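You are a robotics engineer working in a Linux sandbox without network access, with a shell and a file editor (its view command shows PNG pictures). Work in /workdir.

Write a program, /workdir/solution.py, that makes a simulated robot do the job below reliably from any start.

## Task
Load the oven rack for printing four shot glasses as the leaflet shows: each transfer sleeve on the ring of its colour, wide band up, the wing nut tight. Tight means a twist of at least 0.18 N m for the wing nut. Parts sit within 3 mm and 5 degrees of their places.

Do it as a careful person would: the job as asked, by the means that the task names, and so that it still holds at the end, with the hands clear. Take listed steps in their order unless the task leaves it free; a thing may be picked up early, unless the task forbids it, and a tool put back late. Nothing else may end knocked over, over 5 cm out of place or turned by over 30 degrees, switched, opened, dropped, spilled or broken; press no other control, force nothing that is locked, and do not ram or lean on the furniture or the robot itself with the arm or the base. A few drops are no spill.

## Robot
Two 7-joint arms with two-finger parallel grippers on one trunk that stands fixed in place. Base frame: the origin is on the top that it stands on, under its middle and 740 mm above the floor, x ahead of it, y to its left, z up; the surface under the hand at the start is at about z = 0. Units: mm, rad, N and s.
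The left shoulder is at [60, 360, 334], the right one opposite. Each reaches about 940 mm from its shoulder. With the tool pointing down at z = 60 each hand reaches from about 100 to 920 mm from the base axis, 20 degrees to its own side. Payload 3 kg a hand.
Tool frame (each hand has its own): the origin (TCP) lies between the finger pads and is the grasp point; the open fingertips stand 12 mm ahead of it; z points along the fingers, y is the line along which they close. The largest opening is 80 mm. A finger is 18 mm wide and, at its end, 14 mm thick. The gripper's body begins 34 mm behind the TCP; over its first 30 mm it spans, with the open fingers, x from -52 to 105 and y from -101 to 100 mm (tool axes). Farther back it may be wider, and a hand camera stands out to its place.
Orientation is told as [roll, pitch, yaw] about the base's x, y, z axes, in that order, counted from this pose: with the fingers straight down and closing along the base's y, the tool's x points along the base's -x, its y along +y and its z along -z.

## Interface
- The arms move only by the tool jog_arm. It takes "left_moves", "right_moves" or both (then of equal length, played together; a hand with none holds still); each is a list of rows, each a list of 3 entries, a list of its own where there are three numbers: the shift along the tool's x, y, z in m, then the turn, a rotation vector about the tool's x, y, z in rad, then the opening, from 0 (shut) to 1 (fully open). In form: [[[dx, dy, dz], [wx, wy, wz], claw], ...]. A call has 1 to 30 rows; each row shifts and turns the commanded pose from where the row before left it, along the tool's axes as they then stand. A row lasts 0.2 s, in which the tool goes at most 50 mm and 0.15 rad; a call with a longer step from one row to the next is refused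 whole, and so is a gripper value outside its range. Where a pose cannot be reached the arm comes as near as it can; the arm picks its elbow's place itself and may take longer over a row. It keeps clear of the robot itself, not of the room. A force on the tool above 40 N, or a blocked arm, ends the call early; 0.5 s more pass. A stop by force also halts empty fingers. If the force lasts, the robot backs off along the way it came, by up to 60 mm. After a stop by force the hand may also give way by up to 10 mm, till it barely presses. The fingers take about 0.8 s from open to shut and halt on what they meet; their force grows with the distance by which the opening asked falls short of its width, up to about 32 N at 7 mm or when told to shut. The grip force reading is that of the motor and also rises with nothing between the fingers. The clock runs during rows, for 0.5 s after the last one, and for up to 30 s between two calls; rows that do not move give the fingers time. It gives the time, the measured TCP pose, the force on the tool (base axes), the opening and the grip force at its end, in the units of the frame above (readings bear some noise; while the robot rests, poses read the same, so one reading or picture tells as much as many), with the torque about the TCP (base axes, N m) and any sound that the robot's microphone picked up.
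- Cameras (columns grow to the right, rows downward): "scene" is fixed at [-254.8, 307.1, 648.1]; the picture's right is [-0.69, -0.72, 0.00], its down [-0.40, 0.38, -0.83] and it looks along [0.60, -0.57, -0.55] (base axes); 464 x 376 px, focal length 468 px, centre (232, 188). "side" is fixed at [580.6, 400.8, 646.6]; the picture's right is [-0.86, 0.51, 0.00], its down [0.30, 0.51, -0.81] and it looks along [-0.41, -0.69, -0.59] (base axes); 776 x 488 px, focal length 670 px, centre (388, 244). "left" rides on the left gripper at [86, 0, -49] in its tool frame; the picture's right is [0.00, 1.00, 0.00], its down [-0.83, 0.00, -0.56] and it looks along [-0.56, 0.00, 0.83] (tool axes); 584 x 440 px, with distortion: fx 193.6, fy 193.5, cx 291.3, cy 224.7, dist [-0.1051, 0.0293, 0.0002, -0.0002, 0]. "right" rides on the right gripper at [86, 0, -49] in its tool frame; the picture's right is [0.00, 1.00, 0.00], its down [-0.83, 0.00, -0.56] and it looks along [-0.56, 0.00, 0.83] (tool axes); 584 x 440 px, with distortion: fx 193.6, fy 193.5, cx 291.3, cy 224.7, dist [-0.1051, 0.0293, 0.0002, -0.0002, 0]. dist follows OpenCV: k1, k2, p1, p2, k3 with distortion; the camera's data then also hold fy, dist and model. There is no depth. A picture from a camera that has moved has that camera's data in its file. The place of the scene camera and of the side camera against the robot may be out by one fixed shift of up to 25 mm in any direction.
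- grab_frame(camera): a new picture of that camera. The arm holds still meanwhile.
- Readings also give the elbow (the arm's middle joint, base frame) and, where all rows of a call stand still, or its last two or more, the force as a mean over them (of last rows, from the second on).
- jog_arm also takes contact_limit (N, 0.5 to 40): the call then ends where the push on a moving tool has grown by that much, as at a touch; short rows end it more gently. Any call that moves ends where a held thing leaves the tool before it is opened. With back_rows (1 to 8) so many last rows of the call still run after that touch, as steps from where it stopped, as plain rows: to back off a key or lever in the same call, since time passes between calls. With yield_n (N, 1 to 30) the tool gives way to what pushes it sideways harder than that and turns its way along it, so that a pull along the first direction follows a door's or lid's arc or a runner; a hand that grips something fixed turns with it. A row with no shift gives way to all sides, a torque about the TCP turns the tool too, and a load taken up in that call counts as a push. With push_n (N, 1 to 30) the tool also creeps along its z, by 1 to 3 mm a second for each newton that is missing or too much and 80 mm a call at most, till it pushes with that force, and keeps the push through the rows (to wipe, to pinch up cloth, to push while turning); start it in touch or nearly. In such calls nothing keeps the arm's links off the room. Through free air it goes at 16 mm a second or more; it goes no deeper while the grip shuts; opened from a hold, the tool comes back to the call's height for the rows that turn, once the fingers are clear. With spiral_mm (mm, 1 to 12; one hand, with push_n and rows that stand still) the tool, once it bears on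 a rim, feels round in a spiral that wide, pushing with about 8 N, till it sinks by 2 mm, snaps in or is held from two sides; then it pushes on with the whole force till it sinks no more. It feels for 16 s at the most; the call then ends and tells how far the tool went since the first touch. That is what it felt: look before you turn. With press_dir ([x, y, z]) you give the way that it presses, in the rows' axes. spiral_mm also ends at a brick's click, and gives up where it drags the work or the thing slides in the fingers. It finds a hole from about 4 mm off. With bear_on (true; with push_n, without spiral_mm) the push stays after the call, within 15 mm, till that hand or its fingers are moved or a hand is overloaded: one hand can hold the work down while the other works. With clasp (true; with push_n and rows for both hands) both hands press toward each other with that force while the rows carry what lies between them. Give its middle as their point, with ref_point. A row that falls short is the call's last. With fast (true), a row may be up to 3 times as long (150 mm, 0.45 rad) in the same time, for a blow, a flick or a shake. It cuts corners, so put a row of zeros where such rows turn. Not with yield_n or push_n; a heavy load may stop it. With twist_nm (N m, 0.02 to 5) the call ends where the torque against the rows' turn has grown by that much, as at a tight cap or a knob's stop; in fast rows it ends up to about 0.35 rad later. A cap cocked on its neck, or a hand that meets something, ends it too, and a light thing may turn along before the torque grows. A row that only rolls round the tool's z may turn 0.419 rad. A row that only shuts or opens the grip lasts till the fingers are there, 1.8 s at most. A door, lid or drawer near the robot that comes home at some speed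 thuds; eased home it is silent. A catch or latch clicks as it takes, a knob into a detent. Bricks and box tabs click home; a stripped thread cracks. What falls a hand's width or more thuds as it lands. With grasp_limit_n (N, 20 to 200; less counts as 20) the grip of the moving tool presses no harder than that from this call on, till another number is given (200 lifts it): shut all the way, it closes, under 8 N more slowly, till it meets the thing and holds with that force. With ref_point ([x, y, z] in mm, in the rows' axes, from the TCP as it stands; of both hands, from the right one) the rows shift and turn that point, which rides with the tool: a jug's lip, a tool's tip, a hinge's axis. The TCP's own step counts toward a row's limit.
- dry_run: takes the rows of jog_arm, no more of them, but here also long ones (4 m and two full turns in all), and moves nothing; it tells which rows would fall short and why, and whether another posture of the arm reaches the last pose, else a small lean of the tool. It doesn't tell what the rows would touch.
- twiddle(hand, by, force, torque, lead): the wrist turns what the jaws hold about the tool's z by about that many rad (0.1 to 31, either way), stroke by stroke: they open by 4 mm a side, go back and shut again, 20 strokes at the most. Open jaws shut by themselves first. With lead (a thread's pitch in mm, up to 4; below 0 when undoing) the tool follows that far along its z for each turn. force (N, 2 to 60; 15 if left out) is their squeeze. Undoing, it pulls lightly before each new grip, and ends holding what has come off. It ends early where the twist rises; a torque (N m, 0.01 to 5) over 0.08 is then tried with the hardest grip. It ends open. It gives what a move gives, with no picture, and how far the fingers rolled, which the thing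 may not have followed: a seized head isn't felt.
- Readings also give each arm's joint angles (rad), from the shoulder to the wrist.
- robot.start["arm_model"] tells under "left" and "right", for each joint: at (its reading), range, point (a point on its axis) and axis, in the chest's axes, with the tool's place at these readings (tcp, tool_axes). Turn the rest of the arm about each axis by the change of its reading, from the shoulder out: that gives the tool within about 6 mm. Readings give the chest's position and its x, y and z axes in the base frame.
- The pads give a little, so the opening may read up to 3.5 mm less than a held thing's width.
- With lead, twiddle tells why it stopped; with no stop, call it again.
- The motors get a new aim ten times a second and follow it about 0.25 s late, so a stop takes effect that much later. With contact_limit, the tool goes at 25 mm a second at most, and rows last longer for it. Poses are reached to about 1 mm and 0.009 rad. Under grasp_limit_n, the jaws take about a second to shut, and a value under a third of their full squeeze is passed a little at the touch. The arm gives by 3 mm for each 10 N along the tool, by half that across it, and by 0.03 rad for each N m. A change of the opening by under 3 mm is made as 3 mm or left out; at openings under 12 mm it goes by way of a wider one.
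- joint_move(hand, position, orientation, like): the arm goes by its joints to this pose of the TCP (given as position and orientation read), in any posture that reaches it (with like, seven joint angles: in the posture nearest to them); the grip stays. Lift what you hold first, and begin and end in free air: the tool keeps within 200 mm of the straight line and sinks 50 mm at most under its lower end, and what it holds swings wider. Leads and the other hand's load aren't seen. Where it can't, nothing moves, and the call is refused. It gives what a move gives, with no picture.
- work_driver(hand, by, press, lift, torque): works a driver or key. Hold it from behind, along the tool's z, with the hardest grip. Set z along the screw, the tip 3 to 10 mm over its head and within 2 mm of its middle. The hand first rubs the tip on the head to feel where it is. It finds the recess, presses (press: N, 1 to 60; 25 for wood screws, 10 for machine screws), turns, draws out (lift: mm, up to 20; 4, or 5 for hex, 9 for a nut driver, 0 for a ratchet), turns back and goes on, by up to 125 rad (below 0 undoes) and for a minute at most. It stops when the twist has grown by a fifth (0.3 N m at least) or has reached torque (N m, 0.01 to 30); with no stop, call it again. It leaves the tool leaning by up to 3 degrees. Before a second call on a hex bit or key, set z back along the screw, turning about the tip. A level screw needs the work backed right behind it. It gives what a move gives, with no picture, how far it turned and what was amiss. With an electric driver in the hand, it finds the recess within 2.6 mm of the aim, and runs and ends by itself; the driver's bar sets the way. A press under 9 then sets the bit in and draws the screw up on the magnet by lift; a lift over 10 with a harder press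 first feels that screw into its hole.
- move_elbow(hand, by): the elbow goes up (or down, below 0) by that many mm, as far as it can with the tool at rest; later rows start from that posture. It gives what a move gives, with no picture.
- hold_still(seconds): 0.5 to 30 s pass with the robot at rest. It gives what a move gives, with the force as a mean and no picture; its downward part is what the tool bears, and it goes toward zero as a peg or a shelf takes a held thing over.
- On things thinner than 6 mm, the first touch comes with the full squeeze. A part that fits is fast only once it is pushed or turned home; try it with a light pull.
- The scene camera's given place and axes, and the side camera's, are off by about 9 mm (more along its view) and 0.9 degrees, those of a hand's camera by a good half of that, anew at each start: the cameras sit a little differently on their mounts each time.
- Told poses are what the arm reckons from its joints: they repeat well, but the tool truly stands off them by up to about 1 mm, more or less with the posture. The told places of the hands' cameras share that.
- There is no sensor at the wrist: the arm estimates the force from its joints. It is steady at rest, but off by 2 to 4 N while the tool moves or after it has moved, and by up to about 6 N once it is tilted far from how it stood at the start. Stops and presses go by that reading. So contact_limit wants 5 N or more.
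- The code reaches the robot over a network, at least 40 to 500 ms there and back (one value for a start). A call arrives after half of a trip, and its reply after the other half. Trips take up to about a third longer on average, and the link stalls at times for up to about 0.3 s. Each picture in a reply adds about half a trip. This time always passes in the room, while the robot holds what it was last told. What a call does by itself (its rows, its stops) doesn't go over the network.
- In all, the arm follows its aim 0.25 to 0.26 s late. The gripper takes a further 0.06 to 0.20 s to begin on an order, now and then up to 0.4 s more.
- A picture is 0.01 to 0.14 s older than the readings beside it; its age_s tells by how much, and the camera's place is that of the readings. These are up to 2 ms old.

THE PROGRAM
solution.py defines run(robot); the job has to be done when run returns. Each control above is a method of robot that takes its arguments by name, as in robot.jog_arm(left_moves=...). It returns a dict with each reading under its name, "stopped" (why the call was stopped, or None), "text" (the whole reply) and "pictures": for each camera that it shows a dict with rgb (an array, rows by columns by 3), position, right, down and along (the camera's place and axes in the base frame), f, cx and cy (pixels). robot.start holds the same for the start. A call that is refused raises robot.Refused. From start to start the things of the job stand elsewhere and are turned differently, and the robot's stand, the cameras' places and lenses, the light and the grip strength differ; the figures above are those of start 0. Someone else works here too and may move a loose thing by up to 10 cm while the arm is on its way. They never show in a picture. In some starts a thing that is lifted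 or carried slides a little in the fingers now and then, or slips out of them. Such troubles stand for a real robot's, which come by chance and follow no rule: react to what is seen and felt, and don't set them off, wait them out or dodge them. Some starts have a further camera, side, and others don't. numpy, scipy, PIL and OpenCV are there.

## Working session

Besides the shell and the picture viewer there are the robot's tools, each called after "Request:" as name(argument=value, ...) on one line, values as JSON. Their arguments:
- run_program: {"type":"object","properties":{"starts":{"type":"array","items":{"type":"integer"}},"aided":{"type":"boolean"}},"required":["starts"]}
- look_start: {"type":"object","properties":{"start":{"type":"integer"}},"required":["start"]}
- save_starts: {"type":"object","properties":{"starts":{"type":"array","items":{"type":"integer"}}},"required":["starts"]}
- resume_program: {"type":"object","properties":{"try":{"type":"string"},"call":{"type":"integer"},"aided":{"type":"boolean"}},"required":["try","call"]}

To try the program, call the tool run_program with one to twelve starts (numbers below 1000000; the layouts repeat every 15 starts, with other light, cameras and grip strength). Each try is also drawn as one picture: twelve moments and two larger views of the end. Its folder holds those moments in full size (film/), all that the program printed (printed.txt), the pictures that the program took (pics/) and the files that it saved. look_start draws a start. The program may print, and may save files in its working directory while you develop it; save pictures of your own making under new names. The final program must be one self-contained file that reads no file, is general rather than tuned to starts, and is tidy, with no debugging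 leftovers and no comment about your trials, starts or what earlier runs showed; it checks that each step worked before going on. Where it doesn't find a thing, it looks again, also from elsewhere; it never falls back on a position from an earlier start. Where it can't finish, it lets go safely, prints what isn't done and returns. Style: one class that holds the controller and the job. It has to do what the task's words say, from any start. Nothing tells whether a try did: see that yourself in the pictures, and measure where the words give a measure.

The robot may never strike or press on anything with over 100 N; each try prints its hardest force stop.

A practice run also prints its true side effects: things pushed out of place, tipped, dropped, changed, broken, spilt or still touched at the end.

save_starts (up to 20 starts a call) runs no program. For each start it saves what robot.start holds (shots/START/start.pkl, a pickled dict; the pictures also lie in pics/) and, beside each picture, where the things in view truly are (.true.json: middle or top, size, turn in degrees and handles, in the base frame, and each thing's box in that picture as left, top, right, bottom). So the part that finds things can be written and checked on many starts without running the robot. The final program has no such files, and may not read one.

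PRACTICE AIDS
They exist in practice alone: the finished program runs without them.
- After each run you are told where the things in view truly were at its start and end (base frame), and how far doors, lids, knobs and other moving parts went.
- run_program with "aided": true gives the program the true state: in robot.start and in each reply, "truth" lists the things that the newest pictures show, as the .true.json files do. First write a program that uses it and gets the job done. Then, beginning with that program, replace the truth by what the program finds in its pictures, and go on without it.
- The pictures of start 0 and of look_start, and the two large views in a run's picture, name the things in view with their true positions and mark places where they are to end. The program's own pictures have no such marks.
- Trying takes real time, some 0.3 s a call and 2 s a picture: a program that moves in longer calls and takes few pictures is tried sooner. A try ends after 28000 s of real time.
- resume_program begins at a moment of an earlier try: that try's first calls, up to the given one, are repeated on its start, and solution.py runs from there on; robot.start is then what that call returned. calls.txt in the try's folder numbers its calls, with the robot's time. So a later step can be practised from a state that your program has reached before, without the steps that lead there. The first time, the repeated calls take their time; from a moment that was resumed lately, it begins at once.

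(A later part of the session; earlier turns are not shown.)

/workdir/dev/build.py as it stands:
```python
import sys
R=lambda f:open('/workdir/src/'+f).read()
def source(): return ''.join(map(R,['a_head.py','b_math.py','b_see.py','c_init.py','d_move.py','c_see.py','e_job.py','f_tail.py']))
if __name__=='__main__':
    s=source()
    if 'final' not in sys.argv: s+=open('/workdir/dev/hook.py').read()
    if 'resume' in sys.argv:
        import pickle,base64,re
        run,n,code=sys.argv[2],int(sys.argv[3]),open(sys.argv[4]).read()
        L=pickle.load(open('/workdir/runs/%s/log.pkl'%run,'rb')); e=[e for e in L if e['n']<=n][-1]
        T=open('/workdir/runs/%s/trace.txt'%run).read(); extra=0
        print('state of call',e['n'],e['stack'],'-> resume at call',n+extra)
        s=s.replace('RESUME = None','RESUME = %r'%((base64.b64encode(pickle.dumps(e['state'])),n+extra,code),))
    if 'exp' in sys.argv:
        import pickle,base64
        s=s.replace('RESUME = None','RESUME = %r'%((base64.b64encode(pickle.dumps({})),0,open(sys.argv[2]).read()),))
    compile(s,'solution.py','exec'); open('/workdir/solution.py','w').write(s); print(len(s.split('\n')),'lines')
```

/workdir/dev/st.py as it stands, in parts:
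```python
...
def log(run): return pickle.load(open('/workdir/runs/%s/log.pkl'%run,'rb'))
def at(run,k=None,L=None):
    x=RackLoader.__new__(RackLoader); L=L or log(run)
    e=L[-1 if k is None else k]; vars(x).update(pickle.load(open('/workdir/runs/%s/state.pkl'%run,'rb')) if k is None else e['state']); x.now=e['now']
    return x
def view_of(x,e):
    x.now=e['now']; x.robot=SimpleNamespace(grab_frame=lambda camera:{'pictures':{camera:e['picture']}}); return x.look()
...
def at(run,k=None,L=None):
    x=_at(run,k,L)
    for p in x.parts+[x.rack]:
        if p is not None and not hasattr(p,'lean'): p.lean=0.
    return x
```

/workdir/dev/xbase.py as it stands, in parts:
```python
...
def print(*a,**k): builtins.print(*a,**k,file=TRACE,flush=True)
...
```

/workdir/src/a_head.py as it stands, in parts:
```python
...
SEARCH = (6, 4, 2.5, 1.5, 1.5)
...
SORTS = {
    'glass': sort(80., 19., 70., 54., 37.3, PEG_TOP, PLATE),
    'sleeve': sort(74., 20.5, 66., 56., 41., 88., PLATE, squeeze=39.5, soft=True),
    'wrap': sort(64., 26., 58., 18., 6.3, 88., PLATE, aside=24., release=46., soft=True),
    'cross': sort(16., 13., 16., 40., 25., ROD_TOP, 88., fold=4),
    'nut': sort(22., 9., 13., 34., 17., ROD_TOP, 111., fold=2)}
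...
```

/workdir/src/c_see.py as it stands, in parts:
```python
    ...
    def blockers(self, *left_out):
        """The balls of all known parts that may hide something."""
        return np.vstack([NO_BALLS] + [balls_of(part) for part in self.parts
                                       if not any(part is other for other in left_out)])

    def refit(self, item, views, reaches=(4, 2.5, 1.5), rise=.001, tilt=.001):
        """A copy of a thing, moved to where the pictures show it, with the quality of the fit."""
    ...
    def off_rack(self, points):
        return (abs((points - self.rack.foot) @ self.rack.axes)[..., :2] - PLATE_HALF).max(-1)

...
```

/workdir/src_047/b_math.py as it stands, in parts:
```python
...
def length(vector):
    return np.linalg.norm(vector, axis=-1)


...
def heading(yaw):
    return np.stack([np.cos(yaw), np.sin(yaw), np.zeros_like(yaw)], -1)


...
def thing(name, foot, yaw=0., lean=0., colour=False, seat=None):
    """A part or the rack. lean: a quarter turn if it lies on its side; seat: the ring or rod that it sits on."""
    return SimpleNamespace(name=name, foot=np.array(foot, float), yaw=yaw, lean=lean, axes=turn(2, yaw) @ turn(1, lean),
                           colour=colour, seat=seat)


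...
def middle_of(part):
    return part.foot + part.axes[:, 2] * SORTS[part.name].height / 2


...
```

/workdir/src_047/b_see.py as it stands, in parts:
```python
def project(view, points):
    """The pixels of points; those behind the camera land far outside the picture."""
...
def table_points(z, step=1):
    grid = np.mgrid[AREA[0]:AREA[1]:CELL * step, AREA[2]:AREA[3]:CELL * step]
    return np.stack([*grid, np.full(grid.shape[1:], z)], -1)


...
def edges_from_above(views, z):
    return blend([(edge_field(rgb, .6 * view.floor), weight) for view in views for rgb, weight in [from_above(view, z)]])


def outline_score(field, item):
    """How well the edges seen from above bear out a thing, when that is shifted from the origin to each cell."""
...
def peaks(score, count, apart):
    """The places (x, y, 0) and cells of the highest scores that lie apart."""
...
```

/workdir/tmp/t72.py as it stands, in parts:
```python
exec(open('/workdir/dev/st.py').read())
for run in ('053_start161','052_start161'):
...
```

```bash
cd /workdir && cat runs/055_start182/printed.txt | tail -5; grep -v "JM extra\|< refit\|joint r\|pic \[" runs/055_start182/trace.txt | cut -c1-190 | awk 'NR<=140'; cat dev/st.py dev/hook.py | head -150
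```

```text
Stopped: a sleeve is not to be seen. Not done: the sleeves, the wraps, the cross, the wing nut, tightening it.
      #1 jog_a r t2 [300.0, -459.2, 379.9] [0, 0, 0] F [-1.1, 0.6, -0.6] Tz 0.01 w 80.1 0.0   
      #2 jog_a l t4 [596.9, -29.6, 380.1] [0, 0, 0] F [0.1, -0.4, -0.1] Tz -0.02 w 80.1 0.0   
      #3 joint l t6 [503.5, 215.6, 502.2] [5, 12, 1] F [-0.3, -0.2, -0.3] Tz -0.07 w 80.1 0.1 q [0.4, -0.1, -0.0, 1.8, -0.0, 1.7, 0.3]   
      #4 joint l t8 [301.2, 360.4, 563.1] [0, 26, 0] F [-0.5, -1.2, 0.6] Tz -0.08 w 80.1 0.0 q [-0.0, -0.6, 0.0, 2.0, 0.0, 2.2, -0.0]   
> survey 
 < views_from [8] [ 0. -0. -0.] = [7] (13s)
  < spot_rack [7] = <rack [ 239.5 -289.     0. ] y0>
  < calibrate <rack [ 239.5 -289.     0. ] y0> [7] = True
 < find_rack [7] = True
 < views_from [[30 -40 260 -45 40] [90 0 250 0 52] [10 0 230 0 30] [30 50 260 55 40]] [ 239.66 -286.89    0.  ] = [view view view] (5s)
 < calibrate <rack [ 239.66 -286.89    0.  ] y-0> [10] = True
 < spot_parts [10] sleeve 4 = [<sleeve:orange [ 303.78 -422.98   -0.  ] y-0 q0.93> <sleeve:green [ 429.43 -486.48    0.  ] y-0 q0.92> <sleeve:blue [ 314.89 -494.56    0.  ] y-0 q0.91> <sleev
 < spot_parts [10] wrap 4 = [<wrap [101.45 -93.12   0.  ] y-0 q1.03> <wrap [ 313.68 -138.02   -0.  ] y-0 q0.99> <wrap [ 236.68 -137.15   -0.  ] y0 q0.97> <wrap [235.1  -46.16  -0.  ] y-0 q0.
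 < spot_parts [10] cross 1 = [<cross [ 430.68 -116.26   -0.  ] y42 q1.10>] (6s)
 < spot_parts [10] nut 1 = [<nut [ 444.38 -304.41   -0.  ] y178 q0.83>] (14s)
 < spot_parts [10] glass 4 = [<glass [ 381.   -328.89   -0.  ] y-0 q1.02> <glass [ 370.78 -405.59   -0.  ] y-0 q1.00> <glass [ 176.84 -419.95   -0.  ] y-0 q0.98> <glass [ 459.63 -366.72   -0
 < find_wall [10] = -592.00 (4s)
 < map_clutter [7] = arr(357, 4) (105s)
< survey  = None (176s)
  < plan_rack_shift  = [ 271.03 -267.37]
  > shift_rack [ 271.03 -267.37]
      #26 jog_a r t67 [242.4, -285.1, 153.1] [0, 50, 37] F [-0.8, 0.6, 2.1] Tz 0.29 w 29.9 0.1   
   < sight_rack view = True
      #28 jog_a r t69 [241.9, -284.4, 139.0] [0, 50, 37] F [0.4, 0.8, 2.4] Tz 0.12 w 29.9 0.0   
      #29 jog_a r t72 [241.8, -285.4, 109.6] [1, 50, 38] F [-0.1, -0.5, 2.1] Tz -0.13 w 29.9 0.1 {'contact_limit': 7}  
      #30 jog_a r t75 [241.5, -285.2, 109.6] [0, 50, 38] F [-0.2, -0.3, 2.0] Tz -0.1 w 7.5 21.2 {'grasp_limit_n': 20}  
      #31 jog_a r t76 [241.5, -285.2, 109.5] [0, 50, 38] F [-0.4, -0.6, 2.6] Tz -0.1 w 7.5 42.0 {'grasp_limit_n': 200}  
      #32 jog_a r t78 [240.5, -285.5, 113.5] [0, 49, 38] F [0.0, -1.0, -12.3] Tz -0.05 w 7.5 41.7   
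      #33 jog_a r t80 [275.0, -264.9, 118.5] [0, 50, 38] F [-1.2, -0.5, -12.2] Tz 0.16 w 7.3 42.2   
      #34 jog_a r t83 [274.2, -264.7, 109.7] [0, 50, 38] F [-0.5, -1.2, -8.7] Tz 0.28 w 7.5 42.2   
      #35 jog_a r t84 [274.2, -265.0, 108.6] [0, 50, 38] F [-1.5, -0.4, 2.6] Tz 0.18 w 30.3 0.1   
      #36 jog_a r t86 [273.8, -264.8, 153.9] [0, 50, 38] F [-1.3, 0.6, 1.5] Tz 0.21 w 30.3 0.0   
   < sight_rack view = True
  < shift_rack  = True (20s)
 < make_room  = None (20s)
  > plan_next glass
   < plan_transfer <glass [ 459.64 -366.72   -0.  ] y-0 q0.95> <glass [ 226.31 -308.16    8.  ] y-3 @pink> = {sort={height=80.00 radius=19.00 hold=70.00 opening=54.00 width=37.30 entry=38.00
  < plan_next  = [<glass [ 459.64 -366.72   -0.  ] y-0 q0.95> <glass [ 226.31 -308.16    8.  ] y-3 @pink> {sort={height=80.00 radius=19.00 hold=70.00 opening=54.00 width=37.30 entry=38.00 se
  > transfer <glass [ 459.64 -366.72   -0.  ] y-0 q0.95> <glass [ 226.31 -308.16    8.  ] y-3 @pink> {sort={height=80.00 radius=19.00 hold=70.00 opening=54.00 width=37.30 entry=38.00 seat=8.
   > fetch <glass [ 459.64 -366.72   -0.  ] y-0 q0.95> {sort={height=80.00 radius=19.00 hold=70.00 opening=54.00 width=37.30 entry=38.00 seat=8.00 aside=0.00 squeeze=0.00 release=8.00 fold=4
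      #40 jog_a r t94 [437.6, -328.7, 177.8] [0, 50, 120] F [-2.0, 0.4, 1.5] Tz 0.02 w 54.2 0.1   
    < sight <glass [ 458.92 -367.01   -0.  ] y-0 q0.95> = True
      #42 jog_a r t97 [457.4, -363.8, 98.5] [0, 50, 120] F [-1.2, 1.8, 1.2] Tz -0.12 w 54.2 0.0   
    < sight <glass [ 459.07 -367.3    -0.  ] y-0 q0.95> = True
      #44 jog_a r t99 [457.6, -364.2, 95.4] [-1, 50, 120] F [0.6, 1.5, 1.2] Tz -0.14 w 54.2 0.1   
      #45 jog_a r t101 [456.6, -363.8, 72.8] [0, 50, 120] F [-0.6, 1.0, 2.4] Tz -0.19 w 54.2 0.1 {'contact_limit': 7}  
      #46 jog_a r t102 [456.7, -363.7, 72.8] [0, 50, 120] F [-0.7, 1.2, 2.5] Tz -0.12 w 37.1 42.0   
      #47 jog_a r t104 [456.1, -363.5, 98.1] [0, 50, 120] F [-1.5, 1.1, 0.6] Tz 0.07 w 37.1 41.7   
      #48 jog_a r t106 [438.4, -329.1, 178.4] [0, 50, 120] F [-0.5, 1.5, 0.0] Tz -0.09 w 37.1 42.0   
    < measure_held view = None
   < fetch  = True (10s)
   > deliver <glass [ 459.07 -367.3    -0.  ] y-0 q0.95> <glass [ 226.31 -308.16    8.  ] y-3 @pink> {yaw=5.45 pitch=0.87 ease=0.70 hover=[ 253.33 -337.66  105.  ]} 3.36
    > insert pink 3.36
      < measure_held view = None
      < sight_rack view = True
     < aim pink = [ 227.03 -308.15    8.09]
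      #54 jog_a r t116 [228.9, -311.7, 121.8] [0, 46, -48] F [-0.2, -0.4, -1.6] Tz -0.1 w 37.1 42.1   
      < measure_held view = None
      < sight_rack view = True
     < aim pink = [ 226.88 -308.23    8.  ]
      #56 jog_a r t118 [229.8, -311.3, 121.9] [0, 46, -47] F [-0.4, -0.5, -2.2] Tz -0.13 w 37.1 42.1   
      < measure_held view = None
      < sight_rack view = True
     < aim pink = [ 227.   -308.2     8.01]
      #58 jog_a r t119 [228.6, -311.3, 118.4] [0, 45, -47] F [-1.0, -0.2, -2.1] Tz -0.18 w 37.1 41.8   
      < measure_held view = None
      < sight_rack view = True
     < aim pink = [ 226.99 -308.27    8.13]
      #60 jog_a r t121 [229.4, -310.7, 118.6] [0, 46, -48] F [-0.7, -0.5, -2.2] Tz -0.13 w 37.1 42.0   
      #61 jog_a r t123 [229.1, -310.7, 111.8] [0, 46, -47] F [-1.3, -0.4, -0.2] Tz -0.19 w 37.1 42.3 {'contact_limit': 6} STOP stopped in row 5 (right hand): the force on the tool changed by
      #62 jog_a r t125 [228.9, -311.0, 118.7] [0, 45, -48] F [-0.9, -0.7, -2.3] Tz -0.14 w 37.1 42.2   
      < measure_held view = None
      < sight_rack view = True
     < aim pink = [ 226.94 -308.53    8.08]
      #64 jog_a r t127 [228.9, -310.7, 119.1] [0, 46, -47] F [-1.0, -0.9, -1.8] Tz -0.18 w 37.1 42.2   
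      < measure_held view = None
      < sight_rack view = True
     < aim pink = [ 226.97 -308.21    8.21]
      #66 jog_a r t130 [229.0, -311.2, 111.8] [0, 46, -47] F [-0.5, -0.2, -0.6] Tz -0.18 w 37.1 41.9 {'contact_limit': 6} STOP stopped in row 5 (right hand): the force on the tool changed by
      #67 jog_a r t137 [228.6, -310.2, 81.1] [0, 47, -48] F [0.6, -0.1, -0.3] Tz 0.21 w 37.1 42.5 {'push_n': 8, 'spiral_mm': 3, 'press_dir': [-0.7180524388147366, -0.004871883247883568, 0.69
     < measure_held view = None
      #69 jog_a r t139 [227.8, -310.7, 81.3] [0, 46, -47] F [0.6, 0.8, -0.9] Tz 0.09 w 37.1 41.7   
    < insert  = True (22s)
      #70 jog_a r t140 [227.5, -310.6, 81.3] [0, 46, -47] F [0.8, 0.9, -0.5] Tz 0.12 w 54.1 0.1   
      #71 jog_a r t142 [227.5, -309.1, 119.7] [0, 46, -47] F [1.0, 1.2, -1.8] Tz -0.01 w 54.1 0.0   
      #72 jog_a r t144 [255.8, -341.0, 178.9] [0, 46, -47] F [-0.9, 0.2, -0.4] Tz 0.03 w 54.1 0.0   
   < deliver  = True (30s)
  < transfer  = True (39s)
 < load_next glass = True (48s)
  > plan_next glass
   < plan_transfer <glass [ 381.01 -328.89   -0.  ] y-0 q1.02> <glass [ 230.81 -222.3     8.21] y-3 @orange> = {sort={height=80.00 radius=19.00 hold=70.00 opening=54.00 width=37.30 entry=38.
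  < plan_next  = [<glass [ 381.01 -328.89   -0.  ] y-0 q1.02> <glass [ 230.81 -222.3     8.21] y-3 @orange> {sort={height=80.00 radius=19.00 hold=70.00 opening=54.00 width=37.30 entry=38.00 
  > transfer <glass [ 381.01 -328.89   -0.  ] y-0 q1.02> <glass [ 230.81 -222.3     8.21] y-3 @orange> {sort={height=80.00 radius=19.00 hold=70.00 opening=54.00 width=37.30 entry=38.00 seat=
   > fetch <glass [ 381.01 -328.89   -0.  ] y-0 q1.02> {sort={height=80.00 radius=19.00 hold=70.00 opening=54.00 width=37.30 entry=38.00 seat=8.00 aside=0.00 squeeze=0.00 release=8.00 fold=4
      #75 jog_a r t148 [402.3, -366.3, 179.1] [0, 34, -60] F [-0.7, -0.7, -1.9] Tz -0.2 w 54.1 0.1   
    < sight <glass [ 381.14 -329.25   -0.  ] y-0 q1.02> = True
      #77 jog_a r t151 [382.1, -331.9, 98.8] [0, 34, -60] F [-0.3, 0.6, -0.8] Tz -0.08 w 54.1 0.1   
    < sight <glass [ 381.1  -329.24   -0.  ] y-0 q1.02> = True
      #79 jog_a r t152 [383.1, -330.9, 96.5] [-1, 34, -60] F [-0.9, 0.8, -0.8] Tz -0.14 w 54.1 0.1   
      #80 jog_a r t154 [382.1, -331.9, 74.3] [0, 34, -60] F [-0.7, 0.7, 0.6] Tz -0.08 w 54.1 0.1 {'contact_limit': 7}  
      #81 jog_a r t156 [382.1, -331.8, 74.3] [0, 34, -60] F [-0.4, 0.9, 0.8] Tz -0.07 w 37.1 42.1   
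      #82 jog_a r t158 [382.0, -332.5, 98.5] [0, 34, -60] F [-1.6, 0.8, -2.4] Tz -0.08 w 37.1 42.2   
      #83 jog_a r t160 [398.9, -358.8, 161.6] [0, 34, -60] F [-1.6, 1.6, -1.0] Tz -0.19 w 0.0 29.3  STOP stopped in row 4 (right hand): the held thing left the tool; the commanded pose is no
   < fetch  = False (7s)
      #84 jog_a r t161 [399.0, -358.9, 161.5] [0, 34, -60] F [-1.6, 1.4, -1.0] Tz -0.2 w 54.1 0.1   
  < transfer  = False (7s)
 < load_next glass = False (8s)
 > survey glass
  < views_from [8] [-8.46 -3.48 12.72] = [8] (13s)
   < calibrate <rack [ 271.85 -267.17    0.21] y-3 q0.86> [8] = True
  < find_rack [8] = True
  < views_from [[30 -40 260 -45 40] [90 0 250 0 52] [10 0 230 0 30] [30 50 260 55 40]] [ 272.64 -267.14    0.21] = [view view view] (6s)
  < calibrate <rack [ 272.64 -267.14    0.21] y-3> [11] = True
  < shows <glass [ 225.23 -308.45    8.  ] y-168 q0.95 @pink> [11] = True
  < spot_parts [11] sleeve 4 = [<sleeve:green [ 429.3  -486.53    0.  ] y-0 q0.92> <sleeve:pink [ 218.01 -495.37    0.  ] y0 q0.92> <sleeve:blue [ 314.54 -494.88    0.  ] y0 q0.91> <sleeve:o
  < spot_parts [11] wrap 4 = [<wrap [101.39 -92.94   0.  ] y0 q1.05> <wrap [ 236.52 -137.28    0.  ] y0 q0.99> <wrap [ 313.7  -138.07    0.  ] y-0 q0.98> <wrap [235.03 -46.17   0.  ] y-0 q0.
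  < spot_parts [11] cross 1 = [<cross [ 430.7  -116.39   -0.  ] y42 q1.11>]
  < spot_parts [11] nut 1 = [<nut [ 444.32 -304.66   -0.  ] y178 q0.79>]
  < spot_parts [11] glass 3 = [<glass [ 370.68 -405.76    0.  ] y0 q1.00> <glass [ 176.72 -419.95    0.  ] y0 q0.99>]
  < views_from [[230 -480 300 0 34] [390 -480 300 0 34] [420 -340 300 0 34] [400 -200 300 0 34] [230 -170 300 45 34]] [-8.46 -3.48 12.72] = [view view view view view] (12s)
  < spot_parts [16] sleeve 4 = [<sleeve:green [ 429.08 -486.6     0.  ] y-0 q0.93> <sleeve:pink [ 218.06 -495.4     0.  ] y0 q0.89> <sleeve:orange [ 303.29 -423.31   -0.  ] y-0 q0.88> <sleev
  < spot_parts [16] wrap 4 = [<wrap [101.53 -93.06   0.  ] y-0 q1.05> <wrap [ 313.71 -138.12    0.  ] y-0 q1.03> <wrap [ 236.6  -137.27   -0.  ] y0 q1.01> <wrap [235.09 -46.26   0.  ] y-0 q0
  < spot_parts [16] cross 1 = [<cross [ 430.71 -116.48   -0.  ] y42 q1.12>]
  < spot_parts [16] nut 1 = [<nut [ 444.51 -304.67   -0.  ] y178 q0.91>]
  < spot_parts [16] glass 3 = [<glass [ 176.69 -420.      0.  ] y0 q0.97> <glass [ 370.75 -405.86    0.  ] y-0 q0.97>]
  < views_from [] [-8.46 -3.48 12.72] = []
  < find_wall [16] = -590.50
  < map_clutter [8] = arr(420, 4) (22s)
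   < views_from [[-103.17 108.89 210 0 34] [-130.68 137.93 310 0 34] [103.17 -108.89 210 0 34] [130.68 -137.93 310 0 34]] [ 427.41 -390.09   19.  ] = [view view] (11s)
  < spot_fallen [18] glass = [<glass [ 399.81 -361.12   19.  ] y-46 tilt90.0 q0.82>] (18s)
  < map_clutter [8] = arr(392, 4) (19s)
 < survey  = None (114s)
  > plan_next glass
   < plan_transfer <glass [ 399.81 -361.12   19.  ] y-46 tilt90.0 q0.82> <glass [ 230.57 -222.44    8.21] y-3 @orange> = None
   < plan_transfer <glass [ 370.75 -405.86    0.  ] y-0 q0.97> <glass [ 230.57 -222.44    8.21] y-3 @orange> = {sort={height=80.00 radius=19.00 hold=70.00 opening=54.00 width=37.30 entry=38.
  < plan_next  = [<glass [ 370.75 -405.86    0.  ] y-0 q0.97> <glass [ 230.57 -222.44    8.21] y-3 @orange> {sort={height=80.00 radius=19.00 hold=70.00 opening=54.00 width=37.30 entry=38.00 
  > transfer <glass [ 370.75 -405.86    0.  ] y-0 q0.97> <glass [ 230.57 -222.44    8.21] y-3 @orange> {sort={height=80.00 radius=19.00 hold=70.00 opening=54.00 width=37.30 entry=38.00 seat=
   > fetch <glass [ 370.75 -405.86    0.  ] y-0 q0.97> {sort={height=80.00 radius=19.00 hold=70.00 opening=54.00 width=37.30 entry=38.00 seat=8.00 aside=0.00 squeeze=0.00 release=8.00 fold=4
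      #128 jog_a r t281 [413.9, -405.7, 179.0] [0, 34, 0] F [-2.0, 0.4, 1.0] Tz 0.01 w 54.1 0.2   
    < sight <glass [ 370.71 -405.88    0.  ] y-0 q0.97> = True
import sys,pickle,time; sys.path.insert(0,'/workdir/dev')
import build; exec(build.source())
np.set_printoptions(precision=2,suppress=True,linewidth=220)
def log(run): return pickle.load(open('/workdir/runs/%s/log.pkl'%run,'rb'))
def at(run,k=None,L=None):
    x=RackLoader.__new__(RackLoader); L=L or log(run)
    e=L[-1 if k is None else k]; vars(x).update(pickle.load(open('/workdir/runs/%s/state.pkl'%run,'rb')) if k is None else e['state']); x.now=e['now']
    return x
def view_of(x,e):
    x.now=e['now']; x.robot=SimpleNamespace(grab_frame=lambda camera:{'pictures':{camera:e['picture']}}); return x.look()
def drawmap(x,out,s=1.1):
    im=np.full((int(800*s),int(860*s),3),255,np.uint8); P=lambda p:(int((80-p[1])*s),int((760-p[0])*s))
    for p in sorted(x.posts(),key=lambda p:p[3]):
        c=cv2.applyColorMap(np.uint8([[min(p[3],255)]]),cv2.COLORMAP_JET)[0,0]; cv2.circle(im,P(p),int(p[2]*s),tuple(map(int,c)),-1)
    for v in range(0,800,100): cv2.putText(im,str(v),P((v,75)),0,.4,(0,0,0)); cv2.putText(im,str(-v),P((-20,-v)),0,.4,(0,0,0))
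    cv2.line(im,P((0,x.wall)),P((760,x.wall)),(0,0,0)); 
    for p in x.parts: cv2.putText(im,p.name,P(p.foot),0,.4,(0,0,0))
    cv2.imwrite(out,im)
_at=at
def at(run,k=None,L=None):
    x=_at(run,k,L)
    for p in x.parts+[x.rack]:
        if p is not None and not hasattr(p,'lean'): p.lean=0.
    return x


# ---------- development hook ----------
import pickle, time, builtins, traceback, copy as _copy
np.set_printoptions(precision=2, suppress=True, linewidth=240)
_T = open('trace.txt', 'w')
def say(*a): builtins.print(*a, file=_T, flush=True)
def _brief(o):
    if isinstance(o, SimpleNamespace):
        if hasattr(o, 'rgb'): return 'view'
        if hasattr(o, 'name'): return '<%s%s %s y%.0f%s%s%s>' % (o.name, ':' + o.colour if getattr(o, 'colour', 0) else '', o.foot, np.degrees(o.yaw), ' tilt%.1f' % np.degrees(np.arccos(min(o.axes[2, 2], 1))) if o.axes[2, 2] < .99999 else '', ' q%.2f' % o.quality if hasattr(o, 'quality') else '', ' @' + o.seat if o.seat else '')
        return '{' + ' '.join('%s=%s' % (k, _brief(v)) for k, v in vars(o).items() if k not in ('q',)) + '}'
    if isinstance(o, (list, tuple)): return '[' + ' '.join(map(_brief, o)) + ']' if len(o) < 6 else '[%d]' % len(o)
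    if isinstance(o, np.ndarray): return str(o) if o.size < 10 and o.ndim < 2 else 'arr%s' % (o.shape,)
    if isinstance(o, (float, np.floating)): return '%.2f' % o
    return str(o)
class Rec:
    def __init__(s, r): s.r = r; s.Refused = r.Refused; s.start = r.start; s.n = 0; s.log = []; s.last = 'right'; s.seen = {}; s.truth = []; s.sounds = []
    def __getattr__(s, name):
        def f(**k):
            cpu = min(time.process_time() - getattr(s, 'cpu0') if 'cpu0' in vars(s) else 0, 30); was = s.ctl.now; t0 = vars(s).get('t0', 0)
            try: o = getattr(s.r, name)(**k)
            except s.r.Refused as e:
                say('      REFUSED', name, k.get('position'), str(e)[:160]); raise
            s.n += 1; s.t0 = o.get('t', t0)
            if name == 'joint_move':
                dq = np.subtract(o[k['hand'] + '_joint angles'], was[k['hand'] + '_joint angles']); extra = o['t'] - t0 - cpu - 1.04 - 1.4 * abs(dq).max(); off = abs(np.subtract(o[k['hand'] + '_joint angles'], k['like'])).max()
                say('      JM extra %.1f cpu %.1f dq %.2f off %.2f' % (extra, cpu, abs(dq).max(), off))
            if name == 'grab_frame':
                c = s.ctl; s.truth = o.get('truth') or []
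                s.log.append(dict(n=s.n, picture=o['pictures'][k['camera']], now={a: b for a, b in c.now.items() if a != 'pictures'}, truth=s.truth, stack=list(STACK),
                                  state=_copy.deepcopy({a: b for a, b in vars(c).items() if a not in ('robot', 'now')})))
                say('      #%d pic [%d]' % (s.n, len(s.log) - 1))
                for t in [t for t in s.truth if 'yaw' in t and 'tilt' in t]:
                    old = s.seen.setdefault(t['name'], [])
                    if not any(length(np.subtract(t['centre'], p[0])) < 1.8 and abs(t['tilt'] - p[1]) < 2 for p in old):
                        if len(s.log) > 8: say('        TRUTH', t['name'], t['centre'], 'yaw', t['yaw'], 'tilt', t['tilt'], t['foot_top_z'])
                        old.append((t['centre'], t['tilt']))
            else:
                if name == 'dry_run': say('      dry', o.get('text')); return o
                h = k.get('hand') or ('left' if 'left_moves' in k else 'right' if 'right_moves' in k else s.last); s.last = h
                ex = {a: b for a, b in k.items() if a not in ('left_moves', 'right_moves', 'hand', 'position', 'orientation', 'like')}
                more = {a: b for a, b in o.items() if not a.startswith(('left', 'right', 'chest', 'stop')) and a not in ('t', 'stopped', 'text', 'pictures', 'truth')}
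                say('      #%d %s %s t%.0f' % (s.n, name[:5], h[0], o['t']), o[h + '_position'], np.degrees(o[h + '_orientation']).round().astype(int).tolist(), 'F', o[h + '_force'], 'Tz', o[h + '_wrist_torque'][2], 'w', o[h + '_width'], o[h + '_finger_force'],
                    *(['q', np.round(o[h + '_joint angles'], 1).tolist()] if 'like' in k else []), ex or '', ('STOP ' + str(o['stopped'])[:150]) if o['stopped'] else '', more or '')
            s.cpu0 = time.process_time()
            return o
        return f
STACK = []
def _wrap(name, fn):
    def g(self, *a, **k):
        if name in LOUD: say('%s> %s %s' % (' ' * len(STACK), name, ' '.join(map(_brief, a))))
        STACK.append(name); t = time.time()
        try: r = fn(self, *a, **k)
        finally: STACK.pop()
        if not (name == 'refit' and ('survey' in STACK or 'unchanged' in STACK)): say('%s< %s %s = %s%s' % (' ' * len(STACK), name, '' if name in LOUD else ' '.join(map(_brief, a)), _brief(r), ' (%.0fs)' % (time.time() - t) if time.time() - t > 3 else ''))
        return r
    return g
MUTE = set('floor_ways rings_agree in_place open_seats topness walls reading other_arm load roll pose joints jog line grip on_rack posts room_gap arm_ease postures strokes travel_ease route leg swing travel look blockers off_rack missing seats move_rack goal run has_slid carry_to hangs held_pose'.split())
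LOUD = set('rescue plan_next plan_clearing withdraw survey transfer fetch insert deliver tighten shift_rack relay set_down inspect'.split())
for _n, _f in list(vars(RackLoader).items()):
    if callable(_f) and not _n.startswith('_') and _n not in MUTE: setattr(RackLoader, _n, _wrap(_n, _f))
RESUME = None
def run(robot):
    rec = Rec(robot); x = rec.ctl = RackLoader(rec); t = time.time()
    try:
        if RESUME:
            import base64; vars(x).update(pickle.loads(base64.b64decode(RESUME[0]))); rec.n = RESUME[1]; exec(RESUME[2], dict(globals(), x=x, rec=rec))
        else: x.run()
    except Exception: say(traceback.format_exc()); raise
    finally:
        say('END real %.0f s, robot %.0f s, %d calls, %d pics' % (time.time() - t, x.now['t'], rec.n, len(rec.log)))
        pickle.dump(rec.log, open('log.pkl', 'wb')); pickle.dump({a: b for a, b in vars(x).items() if a not in ('robot', 'now')}, open('state.pkl', 'wb'))
```

View /workdir/runs/055_start182/film.png

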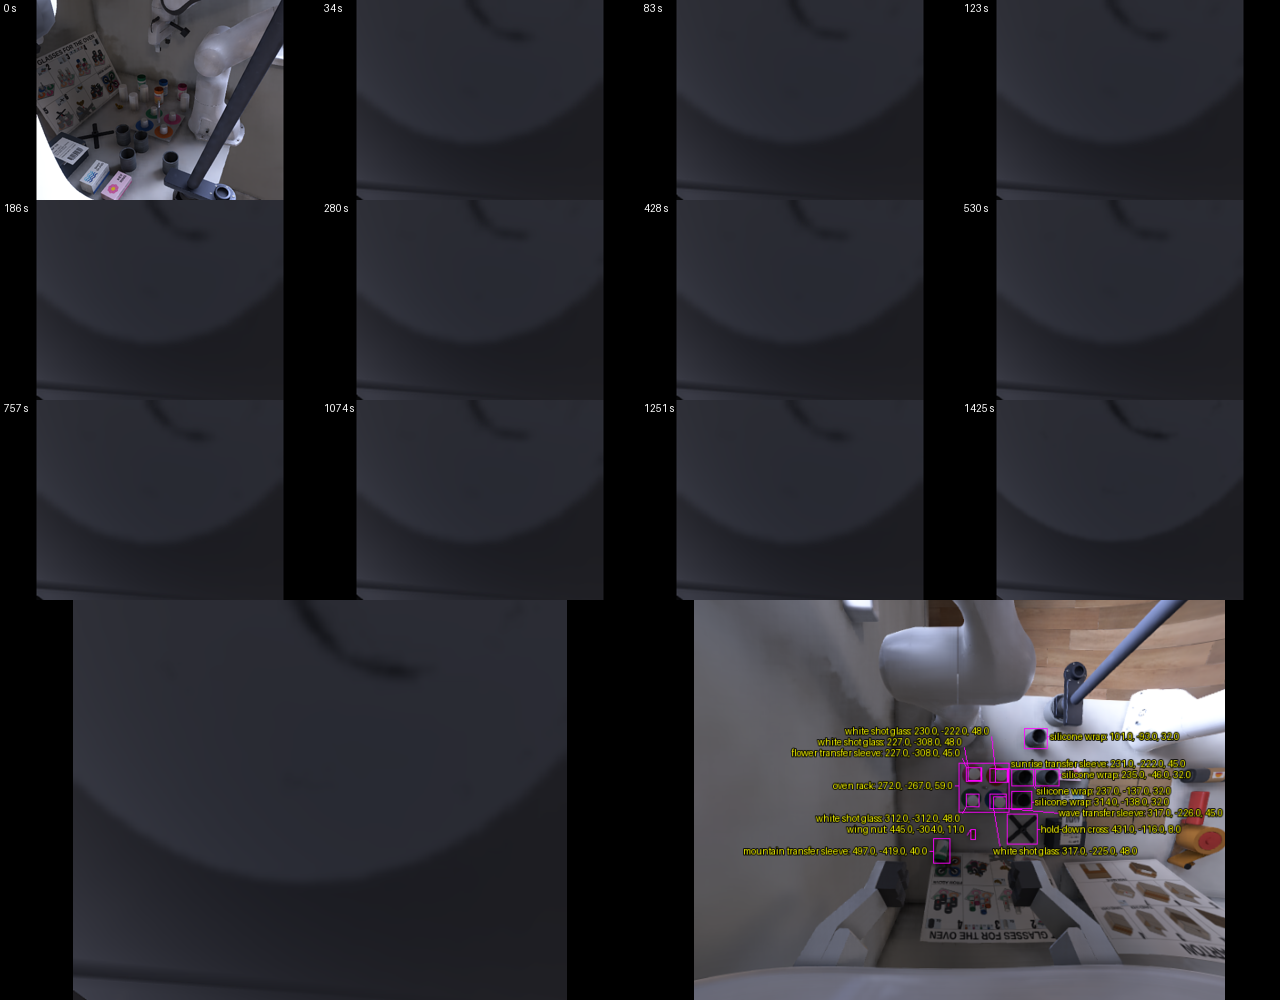

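```bash
cd /workdir && grep -n "left the tool" runs/055_start182/trace.txt | cut -c1-200; cat > /tmp/a.py <<'E'
exec(open('/workdir/dev/st.py').read())
L=log('055_start182'); x=at('055_start182',len(L)-1,L)
tiles=[]
for e in L[-22:]:
    v=view_of(x,e); p=project(v,np.array([[497.,-419,40]]))[0]
    if 40<p[0]<544 and 40<p[1]<400:
        d=length(v.eye-[497,-419,40]); r=int(70*193/d)+8
        im=cv2.getRectSubPix(e['picture']['rgb'],(2*r,2*r),tuple(map(float,p)))
        im=cv2.resize(im,(256,256),interpolation=cv2.INTER_CUBIC); im=np.clip(im*1.8,0,255).astype(np.uint8)
        cv2.putText(im,str(v.eye.round().astype(int)),(3,14),0,.45,(255,255,0)); tiles.append(im)
tiles=tiles[:15]
while len(tiles)%5: tiles.append(np.zeros((256,256,3),np.uint8))
cv2.imwrite('/tmp/t.png',np.vstack([np.hstack(tiles[i:i+5]) for i in range(0,len(tiles),5)])[...,::-1])
E
python /tmp/a.py
```

```text
177:      #83 jog_a r t160 [398.9, -358.8, 161.6] [0, 34, -60] F [-1.6, 1.6, -1.0] Tz -0.19 w 0.0 29.3  STOP stopped in row 4 (right hand): the held thing left the tool; the commanded pose is now the 
676:      #282 joint r t557 [435.9, -391.2, 233.1] [-12, 27, 34] F [-1.1, 1.4, 2.7] Tz 0.05 w 39.3 0.1 q [-0.8, -0.3, 0.9, 2.6, -0.2, 1.1, -0.5]  STOP stopped (right hand): the held thing left the too
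```

View /tmp/t.png

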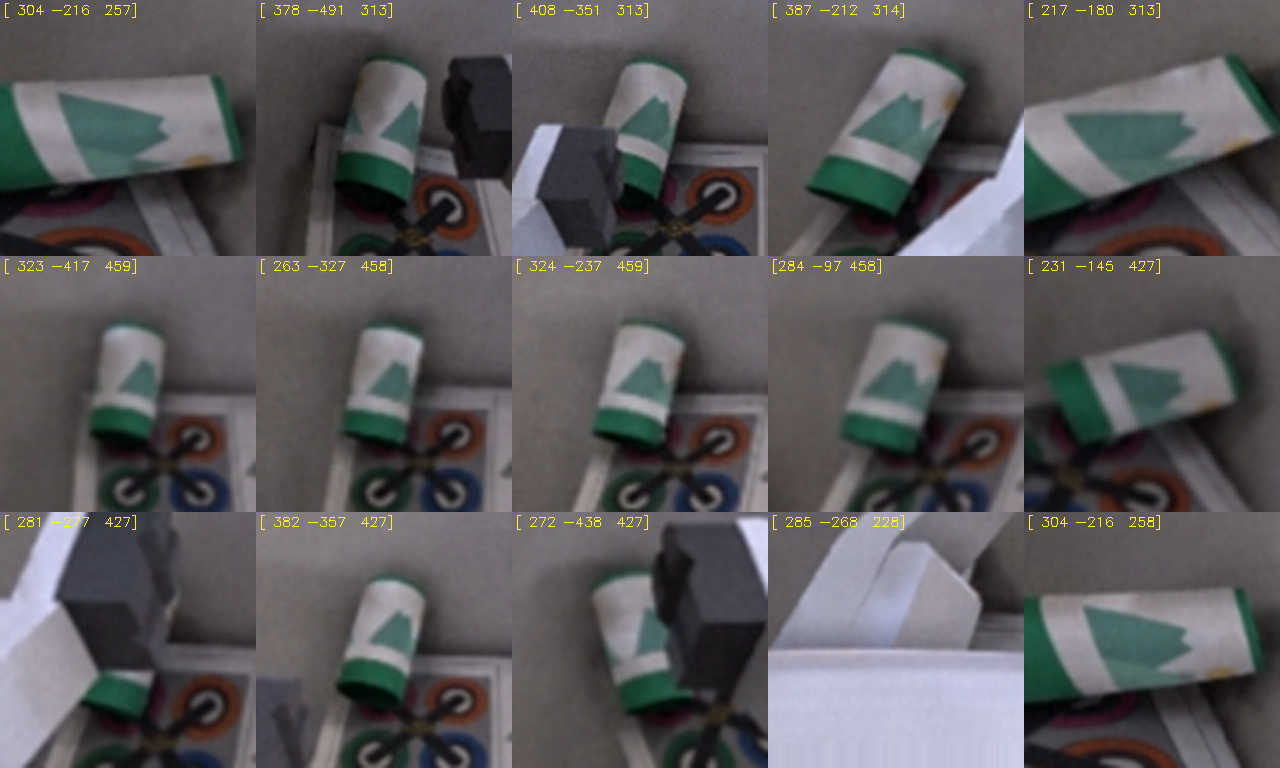

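```bash
cd /workdir && cp -r src src_055 && sed -n 660,720p runs/055_start182/trace.txt | grep -v "JM extra\|< refit" | cut -c1-200 | head -30; grep -n "> survey\|< survey" runs/055_start182/trace.txt | head -8; cat > /tmp/b.py <<'E'
exec(open('/workdir/dev/st.py').read())
L=log('055_start182')
for k,e in enumerate(L):
    if e['n']>280 and e['n']<400: print(k,e['n'],e['stack'],[p.name[0] for p in e['state']['parts']].__len__())
E
python /tmp/b.py | head -50
```

```text
      #273 jog_a r t544 [430.0, -483.2, 94.6] [0, 34, 74] F [-2.4, 1.2, 2.8] Tz -0.03 w 56.3 0.1   
      #274 pic [85]
    < sight <sleeve:green [ 428.4  -485.72    0.  ] y-0 q0.93> = True
      #275 jog_a r t546 [428.1, -484.1, 92.0] [0, 34, 75] F [-1.7, 0.3, 2.6] Tz -0.01 w 56.3 0.1   
      #276 jog_a r t548 [430.2, -482.4, 69.8] [0, 34, 75] F [-1.2, 0.5, 2.4] Tz -0.05 w 56.3 0.0 {'contact_limit': 7}  
      #277 jog_a r t549 [430.2, -482.1, 70.1] [0, 34, 75] F [-1.0, 0.7, 3.5] Tz -0.07 w 41.1 7.8   
      #278 jog_a r t551 [429.5, -482.1, 95.4] [1, 34, 75] F [-1.8, 1.6, 1.3] Tz 0.06 w 41.1 7.9   
      #279 jog_a r t553 [440.3, -445.4, 175.3] [0, 34, 75] F [-2.6, 0.4, 2.8] Tz 0.05 w 41.1 8.2   
      #280 pic [86]
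    < measure_held view = None
   < fetch  = True (8s)
   > deliver <sleeve:green [ 428.4  -485.72    0.  ] y-0 q0.93> <sleeve [ 312.75 -312.38    8.46] y-3 @green> {yaw=0.09 pitch=0.59 ease=1.37 hover=[ 352.6  -308.96  118.  ]} -1.22
      #281 joint r t556 [458.2, -408.9, 253.5] [-15, 25, 43] F [-0.9, 0.8, 0.4] Tz -0.03 w 41.1 7.7 q [-0.8, -0.4, 0.9, 2.6, -0.2, 1.0, -0.7]   
      #282 joint r t557 [435.9, -391.2, 233.1] [-12, 27, 34] F [-1.1, 1.4, 2.7] Tz 0.05 w 39.3 0.1 q [-0.8, -0.3, 0.9, 2.6, -0.2, 1.1, -0.5]  STOP stopped (right hand): the held thing left the tool; t
      #283 joint r t559 [458.1, -409.6, 253.5] [-15, 25, 43] F [-1.3, 1.2, 0.7] Tz 0.2 w 39.3 0.1 q [-0.8, -0.4, 0.8, 2.6, -0.3, 1.0, -0.6]   
   < deliver  = False
      #284 jog_a r t560 [458.3, -409.6, 253.7] [-15, 25, 43] F [-1.5, 1.1, 0.7] Tz 0.23 w 56.3 0.0   
  < transfer  = False (11s)
 < load_next sleeve = False (13s)
 > survey sleeve
      #285 joint r t562 [406.1, -416.6, 394.5] [0, 5, 0] F [-1.0, 0.8, 0.2] Tz -0.05 w 56.3 0.1 q [-0.8, -0.7, 0.5, 2.5, 0.3, 1.4, -0.4]   
      #286 pic [87]
      #287 joint r t564 [342.7, -326.3, 389.5] [0, 8, 0] F [-1.7, 1.1, -0.6] Tz -0.13 w 56.3 0.1 q [-0.6, -0.9, 0.5, 2.6, 0.4, 1.6, -0.3]   
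      #288 pic [88]
      #289 joint r t567 [406.3, -236.2, 393.9] [0, 5, 0] F [-0.2, 0.7, 0.2] Tz 0.03 w 56.3 0.0 q [-0.6, -0.8, 0.7, 2.4, 0.5, 1.5, -0.1]   
      #290 pic [89]
      #291 joint r t569 [360.3, -96.1, 386.8] [0, 10, 0] F [-1.8, 1.2, 0.2] Tz -0.06 w 56.3 0.2 q [-0.5, -0.8, 0.9, 2.3, 0.6, 1.6, 0.2]   
      #292 pic [90]
      #293 joint r t572 [262.9, -113.1, 331.9] [0, 34, 50] F [-1.6, 1.0, 1.4] Tz 0.32 w 56.3 0.1 q [-0.2, -0.6, 1.0, 2.3, 0.3, 1.7, -0.4]   
      #294 pic [91]
7:> survey 
51:< survey  = None (176s)
182: > survey glass
272: < survey  = None (114s)
683: > survey sleeve
756: < survey  = None (84s)
904: > survey sleeve
983: < survey  = None (84s)
87 286 ['load_all', 'survey', 'views_from'] 5
88 288 ['load_all', 'survey', 'views_from'] 5
89 290 ['load_all', 'survey', 'views_from'] 5
90 292 ['load_all', 'survey', 'views_from'] 5
91 294 ['load_all', 'survey', 'views_from'] 5
92 296 ['load_all', 'survey', 'views_from'] 5
93 298 ['load_all', 'survey', 'views_from'] 5
94 300 ['load_all', 'survey', 'views_from'] 5
95 302 ['load_all', 'survey', 'views_from'] 5
96 304 ['load_all', 'survey', 'views_from'] 5
97 306 ['load_all', 'survey', 'views_from'] 5
98 308 ['load_all', 'survey', 'views_from'] 13
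99 310 ['load_all', 'survey', 'views_from'] 13
100 313 ['load_all', 'survey', 'views_from'] 13
101 316 ['load_all', 'survey', 'views_from'] 13
102 318 ['load_all', 'survey', 'views_from'] 13
103 322 ['load_all', 'load_next', 'transfer', 'fetch', 'sight'] 13
104 324 ['load_all', 'load_next', 'transfer', 'fetch', 'sight'] 13
105 330 ['load_all', 'load_next', 'transfer', 'fetch'] 12
106 333 ['load_all', 'load_next', 'transfer', 'deliver', 'insert', 'aim'] 12
107 335 ['load_all', 'load_next', 'transfer', 'deliver', 'insert', 'aim'] 12
108 337 ['load_all', 'load_next', 'transfer', 'deliver', 'insert', 'aim'] 12
109 339 ['load_all', 'load_next', 'transfer', 'deliver', 'insert', 'aim'] 12
110 346 ['load_all', 'load_next', 'transfer', 'deliver'] 12
111 351 ['load_all', 'load_next', 'transfer', 'fetch', 'sight'] 13
112 353 ['load_all', 'load_next', 'transfer', 'fetch', 'sight'] 13
113 359 ['load_all', 'load_next', 'transfer', 'fetch'] 12
114 362 ['load_all', 'load_next', 'transfer', 'deliver', 'insert', 'aim'] 12
115 364 ['load_all', 'load_next', 'transfer', 'deliver', 'insert', 'aim'] 12
116 370 ['load_all', 'load_next', 'transfer', 'deliver'] 12
117 372 ['load_all', 'survey', 'views_from'] 7
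118 374 ['load_all', 'survey', 'views_from'] 7
119 376 ['load_all', 'survey', 'views_from'] 7
120 378 ['load_all', 'survey', 'views_from'] 7
121 380 ['load_all', 'survey', 'views_from'] 7
122 382 ['load_all', 'survey', 'views_from'] 7
123 384 ['load_all', 'survey', 'views_from'] 7
124 386 ['load_all', 'survey', 'views_from'] 7
125 388 ['load_all', 'survey', 'views_from'] 7
126 390 ['load_all', 'survey', 'views_from'] 7
127 392 ['load_all', 'survey', 'views_from'] 7
128 395 ['load_all', 'survey', 'views_from'] 13
129 398 ['load_all', 'survey', 'views_from'] 13
```

```bash
cd /workdir && cat > /tmp/c.py <<'E'
exec(open('/workdir/dev/st.py').read())
L=log('055_start182'); x=at('055_start182',103,L)
views=[view_of(x,e) for e in L[87:103]]
def lying2(name, middle, yaw, colour=False, lean=np.pi/2):
    sort = SORTS[name]
    return thing(name, np.array([*middle[:2], sort.radius*np.sin(lean)]) - heading(yaw) * np.sin(lean)*sort.height / 2, yaw, lean, colour)
name='sleeve'; self=x
sort, places = SORTS[name], table_points(0)
taken = np.vstack([self.blockers(), self.clutter[self.clutter[:, 3] > 2 * sort.radius + 12]])[:, :2]
print('clutter near', self.clutter[length(self.clutter[:,:2]-(497,-419))<45].round())
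for lean in np.radians([90,60,45,30]):
    z=middle_of(lying2(name,(0,0),0,lean=lean))[2]
    yaws, field = np.arange(0, np.pi, .07), edges_from_above(views, z)
    scores = np.array([outline_score(field, lying2(name, (0, 0), yaw,lean=lean)) for yaw in yaws])
    free = (cKDTree(self.blockers()[:,:2]).query(places[..., :2])[0] > sort.radius + 4) & (places[..., 1] > self.wall + sort.radius - 8)
    near = cKDTree(self.ground).query(places[..., :2])[0] < 130
    score, turned = scores.max(0) * (free & near & (self.off_rack(places) > -20)), scores.argmax(0)
    print('lean',np.degrees(lean),'z',z)
    res=[]
    t=time.time()
    for k,(middle,cell) in enumerate(peaks(score,10,12)):
        for flip in (0,np.pi):
            f=self.refit(lying2(name,middle,yaws[turned[cell]]+flip,'green',lean),views,(8,)+SEARCH,rise=6,tilt=8)
            res.append((f.quality,k,round(score[cell],2),middle[:2],middle_of(f),np.degrees(np.arccos(f.axes[2,2])),np.degrees(np.arctan2(f.axes[1,2],f.axes[0,2]))))
    for r in sorted(res,key=lambda r:-r[0])[:5]: print('  ',r)
    print(time.time()-t)
E
python /tmp/c.py
```

```text
clutter near [[ 509. -416.   11.   84.]
 [ 516. -433.   11.   78.]
 [ 524. -414.   11.   77.]
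 [ 496. -427.   10.   73.]
 [ 527. -446.   10.   71.]
 [ 491. -412.   10.   69.]
 [ 539. -411.   10.   69.]
 [ 500. -443.   10.   63.]
 [ 481. -423.   10.   61.]
 [ 519. -400.   10.   60.]
 [ 477. -408.    9.   54.]
 [ 486. -440.    9.   54.]
 [ 505. -399.    9.   53.]
 [ 491. -395.    8.   41.]
 [ 506. -386.    8.   37.]
 [ 461. -424.    8.   36.]
 [ 462. -404.    8.   36.]
 [ 469. -437.    8.   36.]
 [ 519. -382.    8.   36.]
 [ 476. -449.    8.   35.]
 [ 477. -393.    8.   30.]]
lean 90.0 z 20.500000000000004
   (np.float64(0.492232657811973), 8, np.float32(0.35), array([ 538., -184.]), array([ 544.26, -183.36,   13.83]), np.float64(96.54612496593163), np.float64(-88.98549702833186))
   (np.float64(0.45854031950006446), 4, np.float32(0.4), array([ 499. , -428.5]), array([ 498.64, -425.85,   28.43]), np.float64(68.66343488977051), np.float64(-24.591771823692024))
   (np.float64(0.45773495935150804), 4, np.float32(0.4), array([ 499. , -428.5]), array([ 500.48, -422.88,   32.66]), np.float64(116.21192454480138), np.float64(161.7022275083425))
   (np.float64(0.45280394469725427), 5, np.float32(0.39), array([ 548.5, -388. ]), array([ 550.03, -388.76,   19.65]), np.float64(89.42417017664332), np.float64(-93.97087652079577))
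   (np.float64(0.44315375765141746), 3, np.float32(0.4), array([ 535., -283.]), array([ 540.51, -283.65,   14.95]), np.float64(84.8109620305115), np.float64(-95.25198125989316))
1.5651814937591553
lean 59.99999999999999 z 36.253520777580995
   (np.float64(0.6438642574851527), 0, np.float32(0.38), array([ 500.5, -419.5]), array([ 500.25, -419.26,   44.29]), np.float64(45.9796863528007), np.float64(-9.549602846690536))
   (np.float64(0.573928299067562), 5, np.float32(0.35), array([ 482.5, -415. ]), array([ 486.68, -417.02,   31.19]), np.float64(47.75968334025855), np.float64(-11.524166655597742))
   (np.float64(0.40820231502772264), 7, np.float32(0.33), array([553., -85.]), array([555.13, -86.04,  39.5 ]), np.float64(62.43242815917609), np.float64(85.8553184924668))
   (np.float64(0.4061704343878617), 1, np.float32(0.38), array([ 524.5, -268. ]), array([ 523.71, -271.96,   33.63]), np.float64(71.36331035466604), np.float64(84.2471400842638))
   (np.float64(0.4050456249986613), 7, np.float32(0.33), array([553., -85.]), array([556.47, -83.86,  36.4 ]), np.float64(65.3853266208328), np.float64(-111.25792903040876))
1.4864985942840576
lean 45.0 z 40.658639918226484
   (np.float64(0.4796412754768469), 5, np.float32(0.39), array([ 491.5, -416.5]), array([ 490.18, -418.15,   35.96]), np.float64(38.392523634472894), np.float64(-14.006325032134022))
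   (np.float64(0.4238112321666253), 2, np.float32(0.44), array([ 563.5, -374.5]), array([ 562.26, -372.01,   42.76]), np.float64(50.574025145176584), np.float64(-3.931604892849797))
   (np.float64(0.4072725274606844), 6, np.float32(0.39), array([ 538., -400.]), array([ 535.92, -397.43,   43.56]), np.float64(30.383484888503265), np.float64(-91.893249652293))
   (np.float64(0.3742197838918544), 6, np.float32(0.39), array([ 538., -400.]), array([ 537.75, -402.63,   35.18]), np.float64(51.10640213421316), np.float64(80.19771501063822))
   (np.float64(0.36211161729850416), 8, np.float32(0.36), array([ 512.5, -376. ]), array([ 511.93, -374.82,   42.08]), np.float64(44.58412639294979), np.float64(-167.2627807824362))
1.4596874713897705
lean 29.999999999999996 z 42.29293994002423
   (np.float64(0.4379798892374715), 2, np.float32(0.47), array([ 556., -373.]), array([ 554.51, -370.48,   54.45]), np.float64(17.319354906409433), np.float64(0.01688869503032645))
   (np.float64(0.3887840593062996), 2, np.float32(0.47), array([ 556., -373.]), array([ 558.68, -372.89,   38.47]), np.float64(24.833321864273803), np.float64(161.0219053517369))
   (np.float64(0.363329093425976), 6, np.float32(0.41), array([ 559., -289.]), array([ 558.22, -291.91,   49.29]), np.float64(42.04957582515862), np.float64(-127.16772814027473))
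   (np.float64(0.35068865383455794), 4, np.float32(0.44), array([ 520. , -374.5]), array([ 522.05, -376.45,   39.72]), np.float64(29.51575037129486), np.float64(-164.26679622800435))
   (np.float64(0.33796399859384024), 6, np.float32(0.41), array([ 559., -289.]), array([ 551.07, -292.16,   43.89]), np.float64(40.11301338266736), np.float64(43.35009521266635))
1.5526864528656006
```

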